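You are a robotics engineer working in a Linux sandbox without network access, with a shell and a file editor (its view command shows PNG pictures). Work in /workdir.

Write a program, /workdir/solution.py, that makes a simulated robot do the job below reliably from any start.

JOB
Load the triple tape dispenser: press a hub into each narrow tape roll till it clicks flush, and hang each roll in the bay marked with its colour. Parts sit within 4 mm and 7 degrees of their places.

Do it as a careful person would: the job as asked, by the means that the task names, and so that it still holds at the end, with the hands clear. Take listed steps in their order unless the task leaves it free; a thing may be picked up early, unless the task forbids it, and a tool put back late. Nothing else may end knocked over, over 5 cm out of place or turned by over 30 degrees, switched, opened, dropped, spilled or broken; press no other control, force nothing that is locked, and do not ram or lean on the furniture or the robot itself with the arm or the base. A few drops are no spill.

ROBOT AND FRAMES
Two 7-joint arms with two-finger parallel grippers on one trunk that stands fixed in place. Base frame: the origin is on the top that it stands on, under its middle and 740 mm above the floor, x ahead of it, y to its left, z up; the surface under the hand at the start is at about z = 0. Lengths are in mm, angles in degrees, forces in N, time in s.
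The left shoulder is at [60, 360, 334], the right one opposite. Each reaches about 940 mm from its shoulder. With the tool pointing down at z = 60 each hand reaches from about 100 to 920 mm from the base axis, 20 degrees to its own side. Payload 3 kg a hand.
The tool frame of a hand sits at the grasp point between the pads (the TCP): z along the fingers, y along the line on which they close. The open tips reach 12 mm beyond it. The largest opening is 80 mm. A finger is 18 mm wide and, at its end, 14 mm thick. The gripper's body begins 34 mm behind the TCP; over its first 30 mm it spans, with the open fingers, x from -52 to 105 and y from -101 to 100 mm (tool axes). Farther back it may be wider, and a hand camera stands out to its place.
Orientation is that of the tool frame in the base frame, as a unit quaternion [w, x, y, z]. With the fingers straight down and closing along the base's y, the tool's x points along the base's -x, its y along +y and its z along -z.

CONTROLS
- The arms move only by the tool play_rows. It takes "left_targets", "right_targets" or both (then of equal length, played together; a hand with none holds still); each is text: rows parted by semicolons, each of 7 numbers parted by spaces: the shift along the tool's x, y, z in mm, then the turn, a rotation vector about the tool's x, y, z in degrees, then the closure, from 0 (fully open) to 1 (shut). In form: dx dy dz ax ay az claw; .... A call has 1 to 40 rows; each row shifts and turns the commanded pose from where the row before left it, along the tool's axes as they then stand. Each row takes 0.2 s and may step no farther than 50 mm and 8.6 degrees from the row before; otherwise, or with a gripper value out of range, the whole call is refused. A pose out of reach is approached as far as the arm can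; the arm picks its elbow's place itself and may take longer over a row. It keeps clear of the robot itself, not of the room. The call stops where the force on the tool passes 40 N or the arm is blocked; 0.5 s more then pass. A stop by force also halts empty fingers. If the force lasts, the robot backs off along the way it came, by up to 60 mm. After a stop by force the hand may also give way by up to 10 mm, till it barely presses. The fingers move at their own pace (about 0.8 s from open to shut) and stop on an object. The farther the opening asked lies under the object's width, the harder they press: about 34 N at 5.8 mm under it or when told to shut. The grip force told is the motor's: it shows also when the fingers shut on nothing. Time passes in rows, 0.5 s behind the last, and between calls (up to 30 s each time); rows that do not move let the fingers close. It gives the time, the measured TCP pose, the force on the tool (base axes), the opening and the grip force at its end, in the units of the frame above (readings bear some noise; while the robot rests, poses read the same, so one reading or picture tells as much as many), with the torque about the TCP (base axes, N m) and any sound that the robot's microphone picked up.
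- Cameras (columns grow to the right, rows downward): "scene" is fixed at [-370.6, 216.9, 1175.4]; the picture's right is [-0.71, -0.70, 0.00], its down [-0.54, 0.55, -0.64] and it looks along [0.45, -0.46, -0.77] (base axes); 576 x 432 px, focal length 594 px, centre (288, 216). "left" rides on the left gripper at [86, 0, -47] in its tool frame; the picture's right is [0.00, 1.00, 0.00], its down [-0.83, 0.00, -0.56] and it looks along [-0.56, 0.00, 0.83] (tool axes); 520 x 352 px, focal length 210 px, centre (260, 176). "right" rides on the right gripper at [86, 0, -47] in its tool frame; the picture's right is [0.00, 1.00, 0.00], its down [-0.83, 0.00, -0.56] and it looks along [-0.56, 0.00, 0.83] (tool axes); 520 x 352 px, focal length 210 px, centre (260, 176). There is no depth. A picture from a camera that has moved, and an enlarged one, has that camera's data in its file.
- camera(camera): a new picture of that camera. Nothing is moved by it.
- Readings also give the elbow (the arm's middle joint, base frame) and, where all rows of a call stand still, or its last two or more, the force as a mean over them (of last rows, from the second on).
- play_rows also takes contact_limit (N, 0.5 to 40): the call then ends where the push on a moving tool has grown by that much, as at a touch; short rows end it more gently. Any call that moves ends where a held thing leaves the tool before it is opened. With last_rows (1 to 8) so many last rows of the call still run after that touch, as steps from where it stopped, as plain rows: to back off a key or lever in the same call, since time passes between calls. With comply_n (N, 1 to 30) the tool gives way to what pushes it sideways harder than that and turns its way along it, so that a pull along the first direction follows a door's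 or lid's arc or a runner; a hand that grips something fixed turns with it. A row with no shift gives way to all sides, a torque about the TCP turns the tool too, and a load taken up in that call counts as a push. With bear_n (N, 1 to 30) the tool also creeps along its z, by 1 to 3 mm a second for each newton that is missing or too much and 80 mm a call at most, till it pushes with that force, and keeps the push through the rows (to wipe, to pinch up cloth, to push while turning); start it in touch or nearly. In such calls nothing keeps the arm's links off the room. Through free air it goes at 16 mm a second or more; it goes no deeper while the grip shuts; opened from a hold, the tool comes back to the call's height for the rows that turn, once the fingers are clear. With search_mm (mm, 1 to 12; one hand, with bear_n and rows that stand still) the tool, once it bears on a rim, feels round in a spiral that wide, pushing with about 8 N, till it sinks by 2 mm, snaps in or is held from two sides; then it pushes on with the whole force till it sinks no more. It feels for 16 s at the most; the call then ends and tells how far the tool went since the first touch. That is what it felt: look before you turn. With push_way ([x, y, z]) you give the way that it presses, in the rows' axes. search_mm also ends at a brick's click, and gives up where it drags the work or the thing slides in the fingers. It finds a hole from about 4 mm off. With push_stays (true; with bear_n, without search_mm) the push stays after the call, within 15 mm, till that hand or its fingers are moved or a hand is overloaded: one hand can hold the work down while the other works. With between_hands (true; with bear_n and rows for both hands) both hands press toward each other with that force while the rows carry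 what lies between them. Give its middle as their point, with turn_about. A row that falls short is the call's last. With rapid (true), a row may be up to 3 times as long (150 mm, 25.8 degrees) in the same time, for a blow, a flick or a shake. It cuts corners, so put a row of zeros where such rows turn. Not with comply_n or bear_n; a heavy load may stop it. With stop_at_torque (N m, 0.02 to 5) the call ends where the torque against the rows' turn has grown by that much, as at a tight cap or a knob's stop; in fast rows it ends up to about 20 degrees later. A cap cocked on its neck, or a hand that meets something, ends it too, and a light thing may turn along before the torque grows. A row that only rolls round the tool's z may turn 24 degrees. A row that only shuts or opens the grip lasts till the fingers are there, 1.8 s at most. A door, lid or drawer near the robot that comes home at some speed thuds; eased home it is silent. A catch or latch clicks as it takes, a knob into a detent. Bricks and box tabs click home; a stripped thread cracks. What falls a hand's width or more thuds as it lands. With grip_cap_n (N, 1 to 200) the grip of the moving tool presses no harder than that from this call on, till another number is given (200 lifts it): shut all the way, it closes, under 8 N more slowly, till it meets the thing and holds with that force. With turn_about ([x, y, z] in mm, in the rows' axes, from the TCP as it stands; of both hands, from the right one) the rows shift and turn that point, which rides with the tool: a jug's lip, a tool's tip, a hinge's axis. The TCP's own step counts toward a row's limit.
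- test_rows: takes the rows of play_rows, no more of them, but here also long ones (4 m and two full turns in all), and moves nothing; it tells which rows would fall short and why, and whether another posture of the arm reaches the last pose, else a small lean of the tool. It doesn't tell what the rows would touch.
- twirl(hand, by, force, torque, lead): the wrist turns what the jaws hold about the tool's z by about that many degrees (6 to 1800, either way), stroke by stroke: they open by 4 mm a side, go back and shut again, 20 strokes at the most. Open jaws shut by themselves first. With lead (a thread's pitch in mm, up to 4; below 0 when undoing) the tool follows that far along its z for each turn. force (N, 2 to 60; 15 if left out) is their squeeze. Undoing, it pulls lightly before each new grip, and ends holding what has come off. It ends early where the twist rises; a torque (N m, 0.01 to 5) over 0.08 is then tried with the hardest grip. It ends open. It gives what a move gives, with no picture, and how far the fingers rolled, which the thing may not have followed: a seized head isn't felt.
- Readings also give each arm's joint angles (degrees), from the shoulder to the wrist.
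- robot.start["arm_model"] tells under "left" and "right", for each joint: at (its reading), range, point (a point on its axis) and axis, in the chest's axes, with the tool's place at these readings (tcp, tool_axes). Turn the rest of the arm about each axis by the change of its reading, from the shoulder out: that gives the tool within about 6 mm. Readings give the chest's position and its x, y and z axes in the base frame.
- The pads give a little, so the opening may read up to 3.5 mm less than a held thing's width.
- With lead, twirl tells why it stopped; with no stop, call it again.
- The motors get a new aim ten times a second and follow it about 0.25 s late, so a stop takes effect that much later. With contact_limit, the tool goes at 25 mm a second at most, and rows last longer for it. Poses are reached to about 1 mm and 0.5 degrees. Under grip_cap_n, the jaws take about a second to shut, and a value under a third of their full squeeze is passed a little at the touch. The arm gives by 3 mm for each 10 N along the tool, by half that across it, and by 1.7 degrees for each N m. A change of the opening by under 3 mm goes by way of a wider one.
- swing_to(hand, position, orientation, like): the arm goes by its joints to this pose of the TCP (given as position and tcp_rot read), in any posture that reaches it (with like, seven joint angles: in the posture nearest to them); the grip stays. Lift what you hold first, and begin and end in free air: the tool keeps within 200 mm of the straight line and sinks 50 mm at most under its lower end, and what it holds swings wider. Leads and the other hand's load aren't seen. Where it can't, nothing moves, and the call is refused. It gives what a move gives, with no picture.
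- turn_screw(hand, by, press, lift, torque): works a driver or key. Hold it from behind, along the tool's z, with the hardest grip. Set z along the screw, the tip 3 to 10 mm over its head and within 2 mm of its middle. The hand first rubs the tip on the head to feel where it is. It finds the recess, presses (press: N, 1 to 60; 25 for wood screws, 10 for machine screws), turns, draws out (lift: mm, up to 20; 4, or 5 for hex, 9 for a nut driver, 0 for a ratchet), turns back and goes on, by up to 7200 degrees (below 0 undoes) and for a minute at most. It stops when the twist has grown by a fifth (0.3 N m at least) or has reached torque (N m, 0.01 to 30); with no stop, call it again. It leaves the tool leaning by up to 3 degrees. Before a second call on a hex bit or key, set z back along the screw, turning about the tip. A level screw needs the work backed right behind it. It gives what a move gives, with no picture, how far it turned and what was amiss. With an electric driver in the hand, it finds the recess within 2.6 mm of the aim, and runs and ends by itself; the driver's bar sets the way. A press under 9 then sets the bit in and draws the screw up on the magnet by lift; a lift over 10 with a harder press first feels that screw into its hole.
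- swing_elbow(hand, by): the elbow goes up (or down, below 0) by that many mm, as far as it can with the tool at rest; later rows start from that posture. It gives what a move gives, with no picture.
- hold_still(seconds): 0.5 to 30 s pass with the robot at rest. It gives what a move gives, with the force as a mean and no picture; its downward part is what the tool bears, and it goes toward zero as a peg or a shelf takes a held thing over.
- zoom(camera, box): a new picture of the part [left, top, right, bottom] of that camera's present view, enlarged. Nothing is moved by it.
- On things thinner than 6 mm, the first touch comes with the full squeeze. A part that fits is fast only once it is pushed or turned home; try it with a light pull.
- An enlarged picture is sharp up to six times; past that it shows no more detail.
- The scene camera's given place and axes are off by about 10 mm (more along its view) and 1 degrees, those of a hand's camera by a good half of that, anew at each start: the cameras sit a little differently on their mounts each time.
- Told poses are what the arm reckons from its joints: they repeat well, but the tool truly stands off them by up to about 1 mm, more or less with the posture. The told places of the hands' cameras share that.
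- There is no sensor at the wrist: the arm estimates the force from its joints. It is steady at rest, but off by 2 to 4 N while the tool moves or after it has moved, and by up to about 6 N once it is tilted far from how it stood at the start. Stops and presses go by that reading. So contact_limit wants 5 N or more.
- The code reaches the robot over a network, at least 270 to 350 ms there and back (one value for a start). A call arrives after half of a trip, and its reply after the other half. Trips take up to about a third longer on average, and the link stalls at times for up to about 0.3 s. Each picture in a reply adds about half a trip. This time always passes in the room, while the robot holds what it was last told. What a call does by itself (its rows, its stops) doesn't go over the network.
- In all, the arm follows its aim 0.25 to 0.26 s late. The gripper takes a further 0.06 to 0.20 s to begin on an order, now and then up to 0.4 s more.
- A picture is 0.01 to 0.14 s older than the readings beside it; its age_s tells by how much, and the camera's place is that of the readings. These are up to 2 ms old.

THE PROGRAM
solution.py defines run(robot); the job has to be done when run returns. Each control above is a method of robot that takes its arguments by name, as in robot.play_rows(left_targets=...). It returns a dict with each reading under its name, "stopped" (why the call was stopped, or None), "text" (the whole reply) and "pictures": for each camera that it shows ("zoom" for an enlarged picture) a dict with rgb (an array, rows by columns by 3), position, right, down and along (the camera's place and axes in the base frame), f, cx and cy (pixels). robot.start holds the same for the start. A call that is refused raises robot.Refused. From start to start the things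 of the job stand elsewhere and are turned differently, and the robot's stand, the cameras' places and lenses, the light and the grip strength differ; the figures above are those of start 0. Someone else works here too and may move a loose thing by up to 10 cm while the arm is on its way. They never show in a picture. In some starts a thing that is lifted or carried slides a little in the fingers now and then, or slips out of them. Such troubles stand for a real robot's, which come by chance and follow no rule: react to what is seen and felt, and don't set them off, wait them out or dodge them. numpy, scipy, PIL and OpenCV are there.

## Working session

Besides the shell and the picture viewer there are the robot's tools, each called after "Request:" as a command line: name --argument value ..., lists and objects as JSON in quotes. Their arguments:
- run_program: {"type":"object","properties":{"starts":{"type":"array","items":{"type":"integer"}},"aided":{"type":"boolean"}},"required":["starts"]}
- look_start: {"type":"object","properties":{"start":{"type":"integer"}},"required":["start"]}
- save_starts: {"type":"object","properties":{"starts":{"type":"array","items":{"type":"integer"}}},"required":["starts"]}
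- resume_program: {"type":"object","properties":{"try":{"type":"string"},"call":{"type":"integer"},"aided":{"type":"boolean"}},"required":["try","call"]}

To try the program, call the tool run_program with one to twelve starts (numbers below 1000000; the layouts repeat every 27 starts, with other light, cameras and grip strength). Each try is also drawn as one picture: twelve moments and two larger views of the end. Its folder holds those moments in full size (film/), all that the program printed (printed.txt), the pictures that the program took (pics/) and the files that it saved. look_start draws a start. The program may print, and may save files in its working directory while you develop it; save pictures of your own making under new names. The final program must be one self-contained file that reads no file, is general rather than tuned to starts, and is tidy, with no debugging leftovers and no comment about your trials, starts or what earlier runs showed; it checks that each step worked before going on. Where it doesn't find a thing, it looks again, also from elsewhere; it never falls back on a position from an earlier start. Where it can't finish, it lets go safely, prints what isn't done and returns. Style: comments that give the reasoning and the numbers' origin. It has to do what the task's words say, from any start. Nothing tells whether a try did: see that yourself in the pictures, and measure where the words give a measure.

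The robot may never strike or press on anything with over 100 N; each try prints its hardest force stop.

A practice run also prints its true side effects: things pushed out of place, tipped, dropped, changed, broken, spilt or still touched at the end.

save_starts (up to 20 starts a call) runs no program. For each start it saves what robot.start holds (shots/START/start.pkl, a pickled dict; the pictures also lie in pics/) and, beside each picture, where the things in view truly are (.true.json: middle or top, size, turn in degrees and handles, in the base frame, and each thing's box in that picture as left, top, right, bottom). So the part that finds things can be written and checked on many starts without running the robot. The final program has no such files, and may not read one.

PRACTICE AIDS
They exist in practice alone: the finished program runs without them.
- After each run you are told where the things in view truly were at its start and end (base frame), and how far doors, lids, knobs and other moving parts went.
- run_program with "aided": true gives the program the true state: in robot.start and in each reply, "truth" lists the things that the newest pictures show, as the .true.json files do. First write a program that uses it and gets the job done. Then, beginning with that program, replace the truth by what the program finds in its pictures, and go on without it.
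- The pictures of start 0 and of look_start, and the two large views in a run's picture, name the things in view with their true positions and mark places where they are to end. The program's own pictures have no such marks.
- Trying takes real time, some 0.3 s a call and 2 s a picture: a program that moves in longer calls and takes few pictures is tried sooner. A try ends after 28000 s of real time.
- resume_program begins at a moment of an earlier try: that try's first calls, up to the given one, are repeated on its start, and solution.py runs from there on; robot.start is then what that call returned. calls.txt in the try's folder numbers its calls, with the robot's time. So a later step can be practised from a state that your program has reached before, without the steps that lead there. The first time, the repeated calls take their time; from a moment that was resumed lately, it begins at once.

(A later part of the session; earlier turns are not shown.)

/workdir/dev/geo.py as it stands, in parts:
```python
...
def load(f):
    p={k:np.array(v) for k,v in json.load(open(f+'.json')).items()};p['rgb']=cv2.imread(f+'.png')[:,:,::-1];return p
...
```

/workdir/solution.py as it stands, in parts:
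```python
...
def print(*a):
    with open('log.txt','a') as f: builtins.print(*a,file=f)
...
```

```bash
cd /workdir && ls && ls dev runs && cat dev/lib0.py && cat dev/kin.py
```

```text
dev
pics
runs
shots
solution.py
start0
dev:
a.png
b.png
geo.py
kin.py
lib0.py
m0.png
m1.png
m2.png
mont.py
survey.py
t.py

runs:
002_start1
004_start5
005_start5
006_start5
007_start0
007_start21
007_start3
007_start5
008_start5
009_start5
010_start5
011_start5
012_start0
012_start1
012_start13
012_start14
012_start17
012_start18
012_start19
012_start2
012_start21
012_start3
012_start7
012_start9
import numpy as np, pickle, time
from scipy.spatial.transform import Rotation as Ro
np.set_printoptions(precision=1,suppress=True,linewidth=200)
def rot(v): return Ro.from_rotvec(np.radians(np.asarray(v,float))).as_matrix()
def rvec(R): return np.degrees(Ro.from_matrix(R).as_rotvec())
def unit(v): v=np.asarray(v,float); return v/np.linalg.norm(v)
def down(yaw):
    # camera side (tool x) points along yaw
    c,s=np.cos(np.radians(yaw)),np.sin(np.radians(yaw))
    return np.array([[c,s,0],[s,-c,0],[0,0,-1.]])
def frame(z,x):
    z=unit(z);x=unit(np.asarray(x,float)-z*np.dot(x,z));return np.c_[x,np.cross(z,x),z]
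class Bot:
    def __init__(s,robot):
        s.r=robot;s.last=robot.start;s.grip={h:(1.0 if robot.start[h+'_grasp_force']>5 else max(0,1-robot.start[h+'_opening']/80)) for h in('left','right')};s.n=0
    def pose(s,h):
        w,x,y,z=s.last[h+'_tcp_rot'];return np.array(s.last[h+'_position']),Ro.from_quat([x,y,z,w]).as_matrix()
    def show(s,h,tag=''):
        r=s.last
        known=('time','left','right','chest')
        extra=[l for l in r['text'].split('\n') if not l.startswith(known)]
        print(tag,h[0],r['time'],r[h+'_position'],'F',r[h+'_contact_force'],'op',r[h+'_opening'],r[h+'_grasp_force'],'q',np.round(r[h+'_joint angles']).astype(int).tolist(),[e[:110] for e in extra] or '')
    def rows(s,h,way,step=40,ang=8):
        p,R=s.pose(h);out=[]
        for P,Q in way:
            P=np.asarray(P,float);Q=R if Q is None else Q
            rv=rvec(R.T@Q);n=max(1,int(np.ceil(max(np.linalg.norm(P-p)/step,np.linalg.norm(rv)/ang))))
            d=(P-p)/n
            for i in range(n):
                out.append([*(R.T@d),*(rv/n),s.grip[h]]);R=R@rot(rv/n)
            p=P
        return out
    def play(s,h,rows,tag='',**k):
        for i in range(0,len(rows),40):
            s.last=s.r.play_rows(**{h+'_targets':';'.join(' '.join('%.3f'%v for v in r) for r in rows[i:i+40])},**k)
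            if s.last['stopped']:break
        s.show(h,tag);return s.last
    def move(s,h,P,Q=None,step=40,tag='',**k): return s.play(h,s.rows(h,[(P,Q)],step),tag,**k)
    def rel(s,h,d,**k): return s.move(h,s.pose(h)[0]+d,**k)
    def jaw(s,h,w,**k):
        s.grip[h]=1-w/80;return s.play(h,[[0]*6+[s.grip[h]]],'jaw',**k)
    def still(s,h,n,**k): return s.play(h,[[0]*6+[s.grip[h]]]*n,'still',**k)
    def swing(s,h,P,Q,like=None):
        x,y,z,w=Ro.from_matrix(Q).as_quat()
        k={} if like is None else dict(like=[float(v) for v in like])
        s.last=s.r.swing_to(hand=h,position=[float(v) for v in P],orientation=[w,x,y,z],**k);s.show(h,'swing')
    def pic(s,c,box=None):
        r=s.r.camera(camera=c) if box is None else s.r.zoom(camera=c,box=[int(v) for v in box])
        p=r['pictures'][c if box is None else 'zoom'];s.truth=r.get('truth')
        if c!='scene':
            P,R=s.pose(c);0 and print('  cam',np.round(R.T@(p['position']-P),2).tolist(),np.round(R.T@p['along'],4).tolist(),p['f'],p['rgb'].shape,list(r.keys())[:5])
        return p
    def zoom_at(s,X,size,c='scene'):
        p=s.r.start['pictures'].get('scene') or s.pic('scene');s.r.start['pictures']['scene']=p
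        d=np.asarray(X)-p['position'];z=d@p['along'];u=p['cx']+p['f']*(d@p['right'])/z;v=p['cy']+p['f']*(d@p['down'])/z;w=size/2*p['f']/z
        return s.pic(c,[max(0,u-w*4/3),max(0,v-w),min(576,u+w*4/3),min(432,v+w)])
    def things(s,key):
        return [t for t in s.truth if key in t['name']]
    def tell(s):
        for t in s.truth:
            if 'tape' in t['name'] and 'leaf' not in t['name']: print('    T',t['name'],t['centre'],t['yaw'],t['tilt'])
LIM=np.array([[-164,164],[-99,99],[-164,164],[6,174],[-164,164],[-33,179],[-209,119]],float)
SH={'left':np.array([60,360,334.]),'right':np.array([60,-360,334.])}
SG={'left':np.array([-1,1,-1,1,-1,1,-1.]),'right':np.ones(7)}
def Rz(a):c,s=np.cos(a),np.sin(a);return np.array([[c,-s,0],[s,c,0],[0,0,1]])
def Ry(a):c,s=np.cos(a),np.sin(a);return np.array([[c,0,s],[0,1,0],[-s,0,c]])
UP=np.array([82.5,0,316]);FO=np.array([-82.5,0,384]);HA=np.array([-88,0,207.])
def fk(h,q):
    a=np.radians(q)*SG[h]
    R3=Rz(a[0])@Ry(a[1])@Rz(a[2]);E=SH[h]+R3@UP;R4=R3@Ry(a[3]);W=E+R4@FO;R6=R4@Rz(a[4])@Ry(a[5])
    return W+R6@HA,R6@Rz(a[6]),E,W
def ik(h,P,R,step=4):
    out=[];l1=np.linalg.norm(UP);l2=np.linalg.norm(FO)
    for q7 in np.arange(-208,119,step):
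        a7=np.radians(q7)*SG[h][6];R6=R@Rz(-a7);v=np.asarray(P)-R6@HA-SH[h]
        c=(v@v-l1*l1-l2*l2)/(2*l1*l2)
        if abs(c)>1:continue
        a4=np.arccos(c)+np.arctan2(82.5,316)+np.arctan2(82.5,384)
        v4=Ry(-a4)@UP+FO;v6=R6.T@v;m=np.hypot(v6[0],v6[2])
        if abs(v4[2])>m:continue
        for s in(1,-1):
            a6=np.arctan2(-v6[0],v6[2])+s*np.arccos(v4[2]/m);v5=Ry(a6)@v6
            a5=np.arctan2(v4[1],v4[0])-np.arctan2(v5[1],v5[0])
            R3=R6@Ry(-a6)@Rz(-a5)@Ry(-a4)
            for t in(1,-1):
                a2=t*np.arccos(R3[2,2]);a1=np.arctan2(t*R3[1,2],t*R3[0,2]);a3=np.arctan2(t*R3[2,1],-t*R3[2,0])
                q=np.degrees([a1,a2,a3,a4,a5,a6,a7])*SG[h];q[:6]=(q[:6]+180)%360-180
                if (q>LIM[:,0]).all() and (q<LIM[:,1]).all():out.append(q)
    return np.array(out).reshape(-1,7)
def margin(q): return np.minimum(q-LIM[:,0],LIM[:,1]-q).min(-1)
def best(h,P,R):
    Q=ik(h,P,R,2)
    if not len(Q):return None
    c=-np.minimum(margin(Q),15)+0.05*np.abs(Q[:,2])
    return Q[np.argmin(c)]
def polar(r,al,z,q7,pitch):
    a=np.radians(al)
    return np.array([60+r*np.cos(a),-360+r*np.sin(a),z]),down(al+180-q7)@rot([0,pitch,0])
def unpolar(P,R,q7near):
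    al=np.degrees(np.arctan2(P[1]+360,P[0]-60));psi=np.degrees(np.arctan2(R[0,1],-R[1,1]))
    q7=al+180-psi;q7=(q7-q7near+180)%360-180+q7near
    return np.array([np.hypot(P[1]+360,P[0]-60),al,P[2],q7,np.degrees(np.arcsin(R[2,0]))])
def go(b,c):
    c0=unpolar(*b.pose('right'),b.last['right_joint angles'][6]);c=np.array(c,float)
    n=int(max(abs(c-c0)[[1,3]])/30)+1
    return b.play('right',b.rows('right',[polar(*(c0+(c-c0)*(i+1)/n)) for i in range(n)]))
def canon(h,P,R):
    Q=ik(h,P,R,1);c=[]
    for q in Q:
        _,_,E,W=fk(h,q);w=W-SH[h];az=np.degrees(np.arctan2(w[1],w[0]))*SG[h][0]
        c.append(abs(q[2])+abs(q[0]-az)+0.5*abs(q[4])+5*max(0,5-margin(q)))
    return Q[np.argmin(c)] if len(Q) else None
def sw(b,h,P,R):
    q=canon(h,P,R);print('   want',None if q is None else np.round(q).astype(int).tolist())
    t=time.time()
    try:b.swing(h,P,R,q);return True
    except b.r.Refused as e:print('REFUSED',e);return False
def test(b,h,way):
    rows=b.rows(h,way,step=30,ang=8)
    print('TEST',len(rows),b.r.test_rows(**{h+'_targets':';'.join(' '.join('%.3f'%v for v in r) for r in rows)})['text'])
```

```bash
cd /workdir && cat dev/geo.py dev/mont.py && sed -n '/^def run/,$p' solution.py && ls runs/012_start0 runs/012_start0/pics && cat runs/012_start0/log.txt | head -50
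```

```text
import pickle,numpy as np,cv2,json,sys
exec(open('dev/lib0.py').read())
def proj(p,X):
    d=np.asarray(X)-p['position'];z=d@p['along']
    return np.stack([p['cx']+p['f']*(d@p['right'])/z,p['cy']+p['f']*(d@p['down'])/z],-1)-0.5
def load(f):
    p={k:np.array(v) for k,v in json.load(open(f+'.json')).items()};p['rgb']=cv2.imread(f+'.png')[:,:,::-1];return p
def ortho(p,O,ex,ey,xr,yr,s):
    X,Y=np.meshgrid(np.arange(*xr,s),np.arange(*yr,s))
    uv=proj(p,np.array(O)+X[...,None]*ex+Y[...,None]*ey).astype(np.float32)
    im=cv2.remap(np.ascontiguousarray(p['rgb'][:,:,::-1]),uv[...,0],uv[...,1],cv2.INTER_CUBIC)
    g=10 if s<0.6 else 100
    for x in range(int(np.ceil(xr[0]/g))*g,xr[1],g):
        u=int((x-xr[0])/s);cv2.line(im,(u,0),(u,8),(0,255,255));cv2.putText(im,str(x),(u-10,20),0,0.35,(0,255,255))
        for y in range(int(np.ceil(yr[0]/g))*g,yr[1],g):
            v=int((y-yr[0])/s);cv2.circle(im,(u,v),1,(0,255,255),-1);cv2.putText(im,str(y),(0,v+4),0,0.35,(0,255,255))
    return im
if __name__=='__main__':
    p=load('runs/004_start5/pics/002_zoom');R=rot([0,0,-96])
    a=ortho(p,[355,28,92],R[:,0],R[:,1],(-110,110),(-125,125),0.25)
    p=load('runs/004_start5/pics/000_scene');p=load('shots/3/pics/000_scene')
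    b=ortho(p,[0,0,0],np.array([1,0,0]),np.array([0,1,0]),(-200,900),(-800,700),1.5)
    cv2.imwrite('dev/a.png',np.hstack([a,b]))
import sys,cv2,numpy as np
out=sys.argv[1]; n=int(sys.argv[2]); fs=sys.argv[3:]
ims=[cv2.imread(f) for f in fs]
H=max(i.shape[0] for i in ims);W=max(i.shape[1] for i in ims)
rows=(len(ims)+n-1)//n
M=np.zeros((rows*H,n*W,3),np.uint8)
for k,i in enumerate(ims):
    i=i.copy(); cv2.putText(i,fs[k].split('/')[-1][:-4],(3,14),0,0.5,(0,255,255),1)
    M[k//n*H:k//n*H+i.shape[0],k%n*W:k%n*W+i.shape[1]]=i
cv2.imwrite(out,M)
def run(robot):
    b=Bot(robot);h='right';l='left';log=[];seen=[]
    for a in(l,h):
        P,R=b.pose(a);b.move(a,[P[0],P[1],max(P[2],340)])
    b.move(l,[380,250,560],down(180))
    q=[35,-45,0,100,0,60,0];P,R,_,_=fk(l,q);b.swing(l,P,R,q)
    def look(c,tag):
        trav(b,c);p=b.pic(h)
        log.append(dict(pic=p,pose=b.pose(h),q=b.last['right_joint angles'],truth=b.truth,tag=tag,cmd=polar(*c)))
        for t in b.truth:
            if not any(s['name']==t['name'] and np.linalg.norm(np.subtract(s['centre'],t['centre']))<20 for s in seen):seen.append(t)
    look((420,50,320,0,30),'s');look((380,8,320,0,30),'s')
    D=[t for t in seen if 'disp' in t['name']][0]['centre']
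    look(over(340,D[1]-270,320,0,30,370) if D[1]<-130 else over(350,D[1]+130,320,-30,15),'s')
    look(over(D[0]+50,D[1]-100,260,-170,0,380),'c')
    look(over(D[0],D[1]-150,200,-90,0),'c')
    look(over(D[0],D[1]-50,200,85,0),'c')
    look(over(D[0],D[1],190,0,20,300),'c')
    for t in sorted(list(seen),key=lambda t:t['centre'][1]):
        if t['name']=='tape hub' or 'narrow' in t['name']:
            P=np.array(t['centre'])+[0,0,15];r,al=over(*P,0,0,0)[:2]
            pit,q7=(30,0) if r<240 else (15,0) if r<340 else (0,0)
            if np.hypot(P[0]-60,P[1]-360)<240:pit=-15;q7=al+180-np.degrees(np.arctan2(P[1]-360,P[0]-60))-360
            R=down(al+180-q7)@rot([0,pit,0]);c=unpolar(P-135*R[:,2],R,q7)
            c0=c.copy();c0[0]=np.clip(c[0],340,540);c0[2]=200;trav(b,c0)
            look(c,t['name']+str(t['centre']));go(b,c0)
    pickle.dump(log,open('log.pkl','wb'))
runs/012_start0:
calls.txt
film
film.png
log.pkl
log.txt
pics
printed.txt
solution.py

runs/012_start0/pics:
000_left.json
000_left.png
000_right.json
000_right.png
000_scene.json
000_scene.png
009_right.json
009_right.png
013_right.json
013_right.png
017_right.json
017_right.png
021_right.json
021_right.png
024_right.json
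024_right.png
028_right.json
028_right.png
031_right.json
031_right.png
037_right.json
037_right.png
043_right.json
043_right.png
048_right.json
048_right.png
054_right.json
054_right.png
059_right.json
059_right.png
065_right.json
065_right.png
 l 1.1 [563.9, -57.6, 339.6] F [1.6, -0.7, -0.2] op 80.1 0.1 q [35, 19, 5, 92, -2, 69, 41] 
 r 2.1 [68.7, -779.6, 376.9] F [-1.0, 0.7, 1.4] op 80.1 0.2 q [-88, -24, -1, 137, 0, 67, -88] 
 l 5.1 [380.0, 250.9, 559.8] F [2.3, 0.6, -0.8] op 80.1 0.0 q [27, -37, -5, 119, -3, 97, 22] 
swing l 7.0 [327.1, 172.8, 896.5] F [0.8, 0.8, -0.7] op 80.1 0.1 q [34, -45, 0, 100, 0, 60, 0] 
 r 13.8 [329.1, -38.7, 320.0] F [1.2, -2.4, -0.1] op 80.1 0.1 q [-40, -27, 81, 120, 18, 96, -20] 
   want [50, -2, 0, 121, 0, 92, 0]
swing r 17.5 [329.9, -38.0, 319.8] F [0.8, -1.6, -0.6] op 80.1 0.0 q [45, -2, 5, 120, 0, 92, 0] 
 r 20.4 [436.0, -308.0, 319.2] F [0.9, -2.3, -0.4] op 80.1 0.0 q [29, -10, -20, 129, -2, 90, 3] 
   want [8, -9, 0, 128, 0, 91, 0]
swing r 22.1 [436.8, -307.2, 320.6] F [0.8, -1.7, 0.7] op 80.1 0.0 q [9, -9, -1, 128, 0, 90, 0] 
 r 26.1 [341.4, -638.4, 320.1] F [-1.0, -1.9, 1.3] op 80.1 0.1 q [-17, -7, -27, 125, -2, 91, 2] 
   want [-45, -6, 0, 125, 0, 91, 0]
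swing r 28.6 [340.4, -638.8, 320.5] F [0.6, -0.9, 0.2] op 80.1 0.1 q [-41, -6, -4, 125, 0, 91, 0] 
 r 35.9 [418.5, -485.9, 260.2] F [-0.2, -0.6, 1.0] op 80.1 0.1 q [0, -25, -19, 155, -11, 50, -162] 
   want [-19, -24, 0, 155, 0, 49, -170]
swing r 37.6 [418.8, -485.6, 260.6] F [-0.1, -1.5, 0.4] op 80.1 0.1 q [-19, -24, 0, 155, 0, 49, -170] 
 r 41.2 [342.4, -531.6, 199.6] F [-0.7, -1.0, 2.3] op 80.1 0.2 q [-39, -26, 9, 167, 6, 39, -95] 
 r 47.5 [381.7, -432.5, 199.8] F [1.2, -0.7, 0.9] op 80.1 0.1 q [-56, -36, 51, 165, 39, 47, 58] 
   want [-13, -26, 0, 167, 0, 39, 85]
swing r 50.0 [381.9, -432.7, 200.2] F [1.2, 0.0, 1.4] op 80.1 0.0 q [-14, -26, 1, 167, 0, 39, 85] 
 r 54.3 [359.5, -370.7, 190.4] F [0.1, -2.3, -0.1] op 80.1 0.0 q [9, -18, -11, 159, -4, 59, 3] 
 r 58.6 [340.6, -741.6, 198.1] F [0.3, -1.6, 0.5] op 80.1 0.1 q [-18, -1, -36, 141, -1, 40, 0] 
   want [-54, -1, 0, 141, 0, 39, 0]
swing r 61.4 [341.3, -743.0, 200.2] F [0.5, 0.0, -0.5] op 80.1 0.1 q [-18, -1, -36, 141, -1, 39, 0] 
 r 62.6 [340.4, -742.7, 173.5] F [0.2, -0.6, 1.0] op 80.1 0.0 q [-18, 3, -36, 142, 3, 35, -2] 
   want [-54, 3, 0, 142, 0, 35, 0]
swing r 64.6 [341.3, -743.4, 173.6] F [-0.9, -0.8, 0.3] op 80.1 0.0 q [-47, 3, -6, 142, 1, 35, 0] 
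 r 66.1 [340.2, -742.8, 200.2] F [0.1, -0.8, 0.9] op 80.1 0.0 q [-47, -1, -7, 141, 0, 39, 0] 
 r 68.1 [113.1, -729.2, 200.9] F [0.6, -1.2, 0.1] op 80.1 0.1 q [-66, -10, -16, 149, -3, 56, 3] 
   want [-82, -10, 0, 149, 0, 56, 0]
swing r 69.6 [112.9, -729.7, 200.4] F [1.0, -0.5, 1.5] op 80.1 0.0 q [-79, -10, -3, 149, -1, 56, 1] 
 r 70.6 [113.2, -729.4, 165.7] F [1.4, -0.9, 0.8] op 80.1 0.1 q [-78, -5, -4, 150, 0, 50, 0] 
 r 72.1 [112.7, -729.6, 200.4] F [-0.4, -1.2, 0.2] op 80.1 0.1 q [-78, -10, -4, 149, -1, 55, 0] 
 r 73.7 [190.5, -673.6, 199.7] F [-0.9, -2.1, -0.1] op 80.1 0.1 q [-70, -6, 2, 144, 0, 72, 0] 
 r 75.2 [158.4, -594.5, 151.9] F [-0.6, -0.2, 1.1] op 80.1 0.1 q [-73, -13, 6, 161, 2, 61, -1] 
 r 77.2 [191.0, -674.4, 200.1] F [1.2, -1.0, 1.2] op 80.1 0.0 q [-72, -6, 5, 144, 0, 72, 0] 
 r 81.3 [332.6, -155.0, 202.4] F [0.8, -0.1, 0.7] op 80.1 0.1 q [-13, -24, 52, 154, 21, 59, -17] 
   want [37, -15, 0, 155, 0, 56, 0]
swing r 83.8 [331.0, -154.9, 199.7] F [0.0, -1.7, 1.6] op 80.1 0.0 q [37, -16, 0, 155, 0, 55, 0] 
 r 85.0 [280.5, -192.7, 170.5] F [-0.1, -0.4, 3.5] op 80.1 0.0 q [37, -23, 0, 167, 1, 50, -1] 
 r 86.7 [331.8, -154.8, 198.4] F [-0.4, -0.2, 0.7] op 80.1 0.1 q [36, -15, 1, 154, 0, 56, 0] 
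 r 88.4 [454.0, -171.8, 201.5] F [-0.1, -1.0, 0.8] op 80.1 0.1 q [29, -7, -4, 148, -1, 38, 1] 
 r 89.4 [453.9, -170.4, 171.7] F [0.8, 0.3, 1.9] op 80.1 0.0 q [29, -2, -4, 149, 0, 34, 1] 
 r 91.0 [453.3, -171.8, 199.1] F [0.7, 0.1, 0.0] op 80.1 0.0 q [29, -6, -4, 148, -1, 38, 0] 
 r 93.7 [160.1, -36.2, 199.5] F [0.6, -1.9, 0.8] op 80.1 0.1 q [52, -6, 21, 144, 2, 72, -2] 
   want [73, -6, 0, 144, 0, 71, 0]
swing r 95.3 [160.3, -35.0, 200.3] F [0.0, -1.9, 1.3] op 80.1 0.1 q [68, -6, 4, 144, 0, 72, 0] 
 r 96.7 [148.9, -72.6, 152.7] F [0.6, -0.2, 1.4] op 80.1 0.1 q [68, -5, 5, 153, 0, 62, 0] 
 r 98.4 [160.8, -35.5, 199.7] F [-0.7, -0.8, -0.5] op 80.1 0.0 q [68, -6, 5, 144, 1, 71, -1] 
```

```bash
cd /workdir && sed -n '/^def test/,/^def run/p' solution.py && cp solution.py dev/collect012.py && python dev/mont.py dev/m0.png 3 $(ls runs/012_start0/pics/0[0-9][0-9]_right.png | sed -n 2,13p)
```

```text
def test(b,h,way):
    rows=b.rows(h,way,step=30,ang=8)
    print('TEST',len(rows),b.r.test_rows(**{h+'_targets':';'.join(' '.join('%.3f'%v for v in r) for r in rows)})['text'])
import builtins
def print(*a):
    with open('log.txt','a') as f: builtins.print(*a,file=f)
def trav(b,c):
    r=go(b,c);P,R=polar(*c);q=canon('right',P,R)
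    if q is not None and abs(q-r['right_joint angles']).max()>14: sw(b,'right',P,R)
def over(x,y,z,q7,pit,rmin=330):
    return (max(rmin,np.hypot(x-60,y+360)),np.degrees(np.arctan2(y+360,x-60)),z,q7,pit)
def run(robot):
```

View /workdir/dev/m0.png

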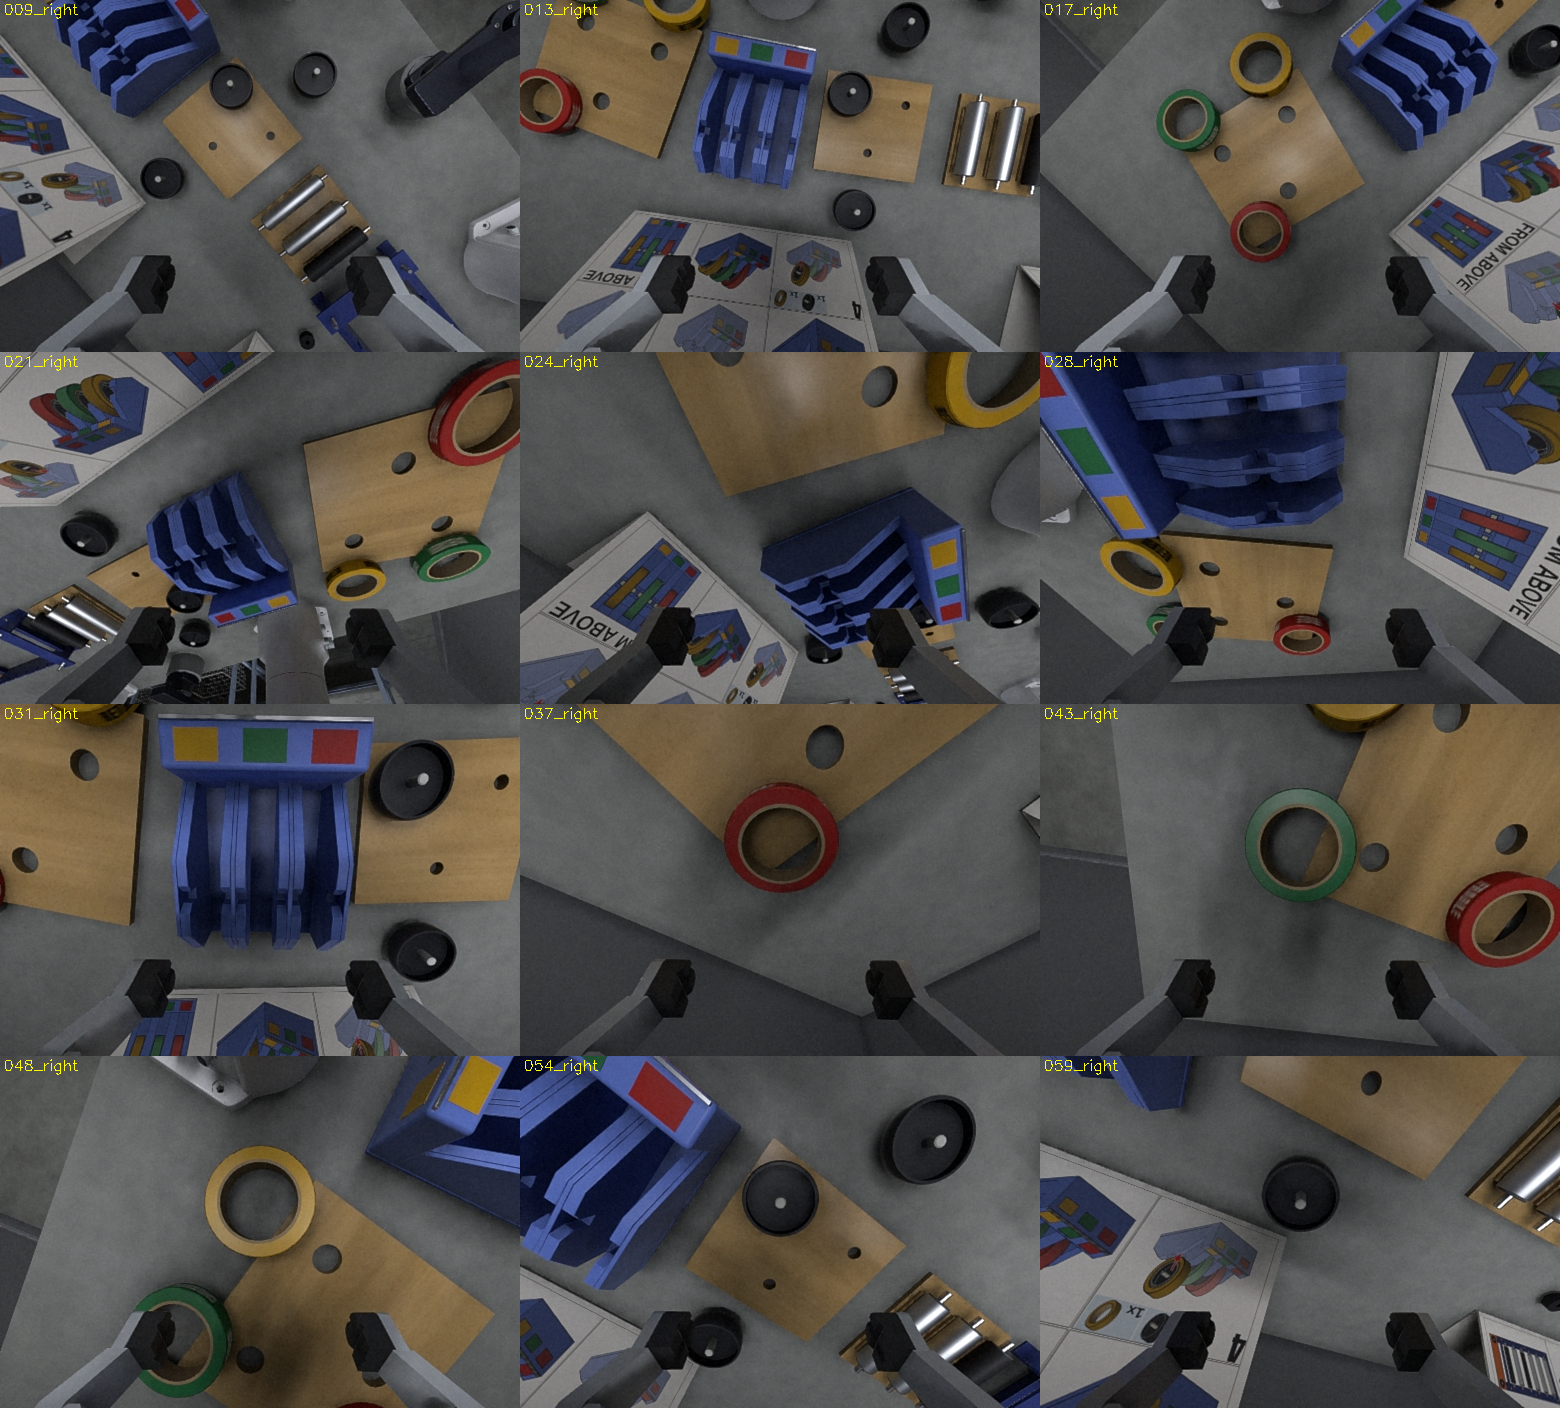

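```bash
cd /workdir && cat > dev/data.py <<'E'
import pickle,numpy as np,cv2
STARTS=[0,1,2,3,7,9,13,14,17,18,19,21]
def logs(s): return pickle.load(open(f'/workdir/runs/012_start{s}/log.pkl','rb'))
def mont(ims,n,out,names=None):
    H=max(i.shape[0] for i in ims);W=max(i.shape[1] for i in ims)
    rows=(len(ims)+n-1)//n
    M=np.zeros((rows*H,n*W,3),np.uint8)
    for k,i in enumerate(ims):
        if i.ndim==2:i=np.dstack([i]*3)
        i=np.ascontiguousarray(i[:,:,::-1]).astype(np.uint8)
        if names: cv2.putText(i,str(names[k]),(3,14),0,0.5,(0,255,255),1)
        M[k//n*H:k//n*H+i.shape[0],k%n*W:k%n*W+i.shape[1]]=i
    cv2.imwrite(out,M)
E
python -c "
import sys;sys.path.insert(0,'dev')
from data import *
mont([logs(s)[1]['pic']['rgb'] for s in STARTS],3,'dev/m0.png',STARTS)
mont([logs(s)[6]['pic']['rgb'] for s in STARTS],3,'dev/m1.png',STARTS)
for s in STARTS:
    p=logs(s)[0]['pic'];print(s,p['f'],p['cx'],p['cy'],p['rgb'].shape,list(p.keys()))
"
```

```text
0 210.5 260.0 176.0 (352, 520, 3) ['position', 'right', 'down', 'along', 'f', 'cx', 'cy', 'age_s', 'rgb']
1 210.5 260.0 176.0 (352, 520, 3) ['position', 'right', 'down', 'along', 'f', 'cx', 'cy', 'age_s', 'rgb']
2 210.5 260.0 176.0 (352, 520, 3) ['position', 'right', 'down', 'along', 'f', 'cx', 'cy', 'age_s', 'rgb']
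3 210.5 260.0 176.0 (352, 520, 3) ['position', 'right', 'down', 'along', 'f', 'cx', 'cy', 'age_s', 'rgb']
7 210.5 260.0 176.0 (352, 520, 3) ['position', 'right', 'down', 'along', 'f', 'cx', 'cy', 'age_s', 'rgb']
9 210.5 260.0 176.0 (352, 520, 3) ['position', 'right', 'down', 'along', 'f', 'cx', 'cy', 'age_s', 'rgb']
13 210.5 260.0 176.0 (352, 520, 3) ['position', 'right', 'down', 'along', 'f', 'cx', 'cy', 'age_s', 'rgb']
14 210.5 260.0 176.0 (352, 520, 3) ['position', 'right', 'down', 'along', 'f', 'cx', 'cy', 'age_s', 'rgb']
17 210.5 260.0 176.0 (352, 520, 3) ['position', 'right', 'down', 'along', 'f', 'cx', 'cy', 'age_s', 'rgb']
18 210.5 260.0 176.0 (352, 520, 3) ['position', 'right', 'down', 'along', 'f', 'cx', 'cy', 'age_s', 'rgb']
19 210.5 260.0 176.0 (352, 520, 3) ['position', 'right', 'down', 'along', 'f', 'cx', 'cy', 'age_s', 'rgb']
21 210.5 260.0 176.0 (352, 520, 3) ['position', 'right', 'down', 'along', 'f', 'cx', 'cy', 'age_s', 'rgb']
```

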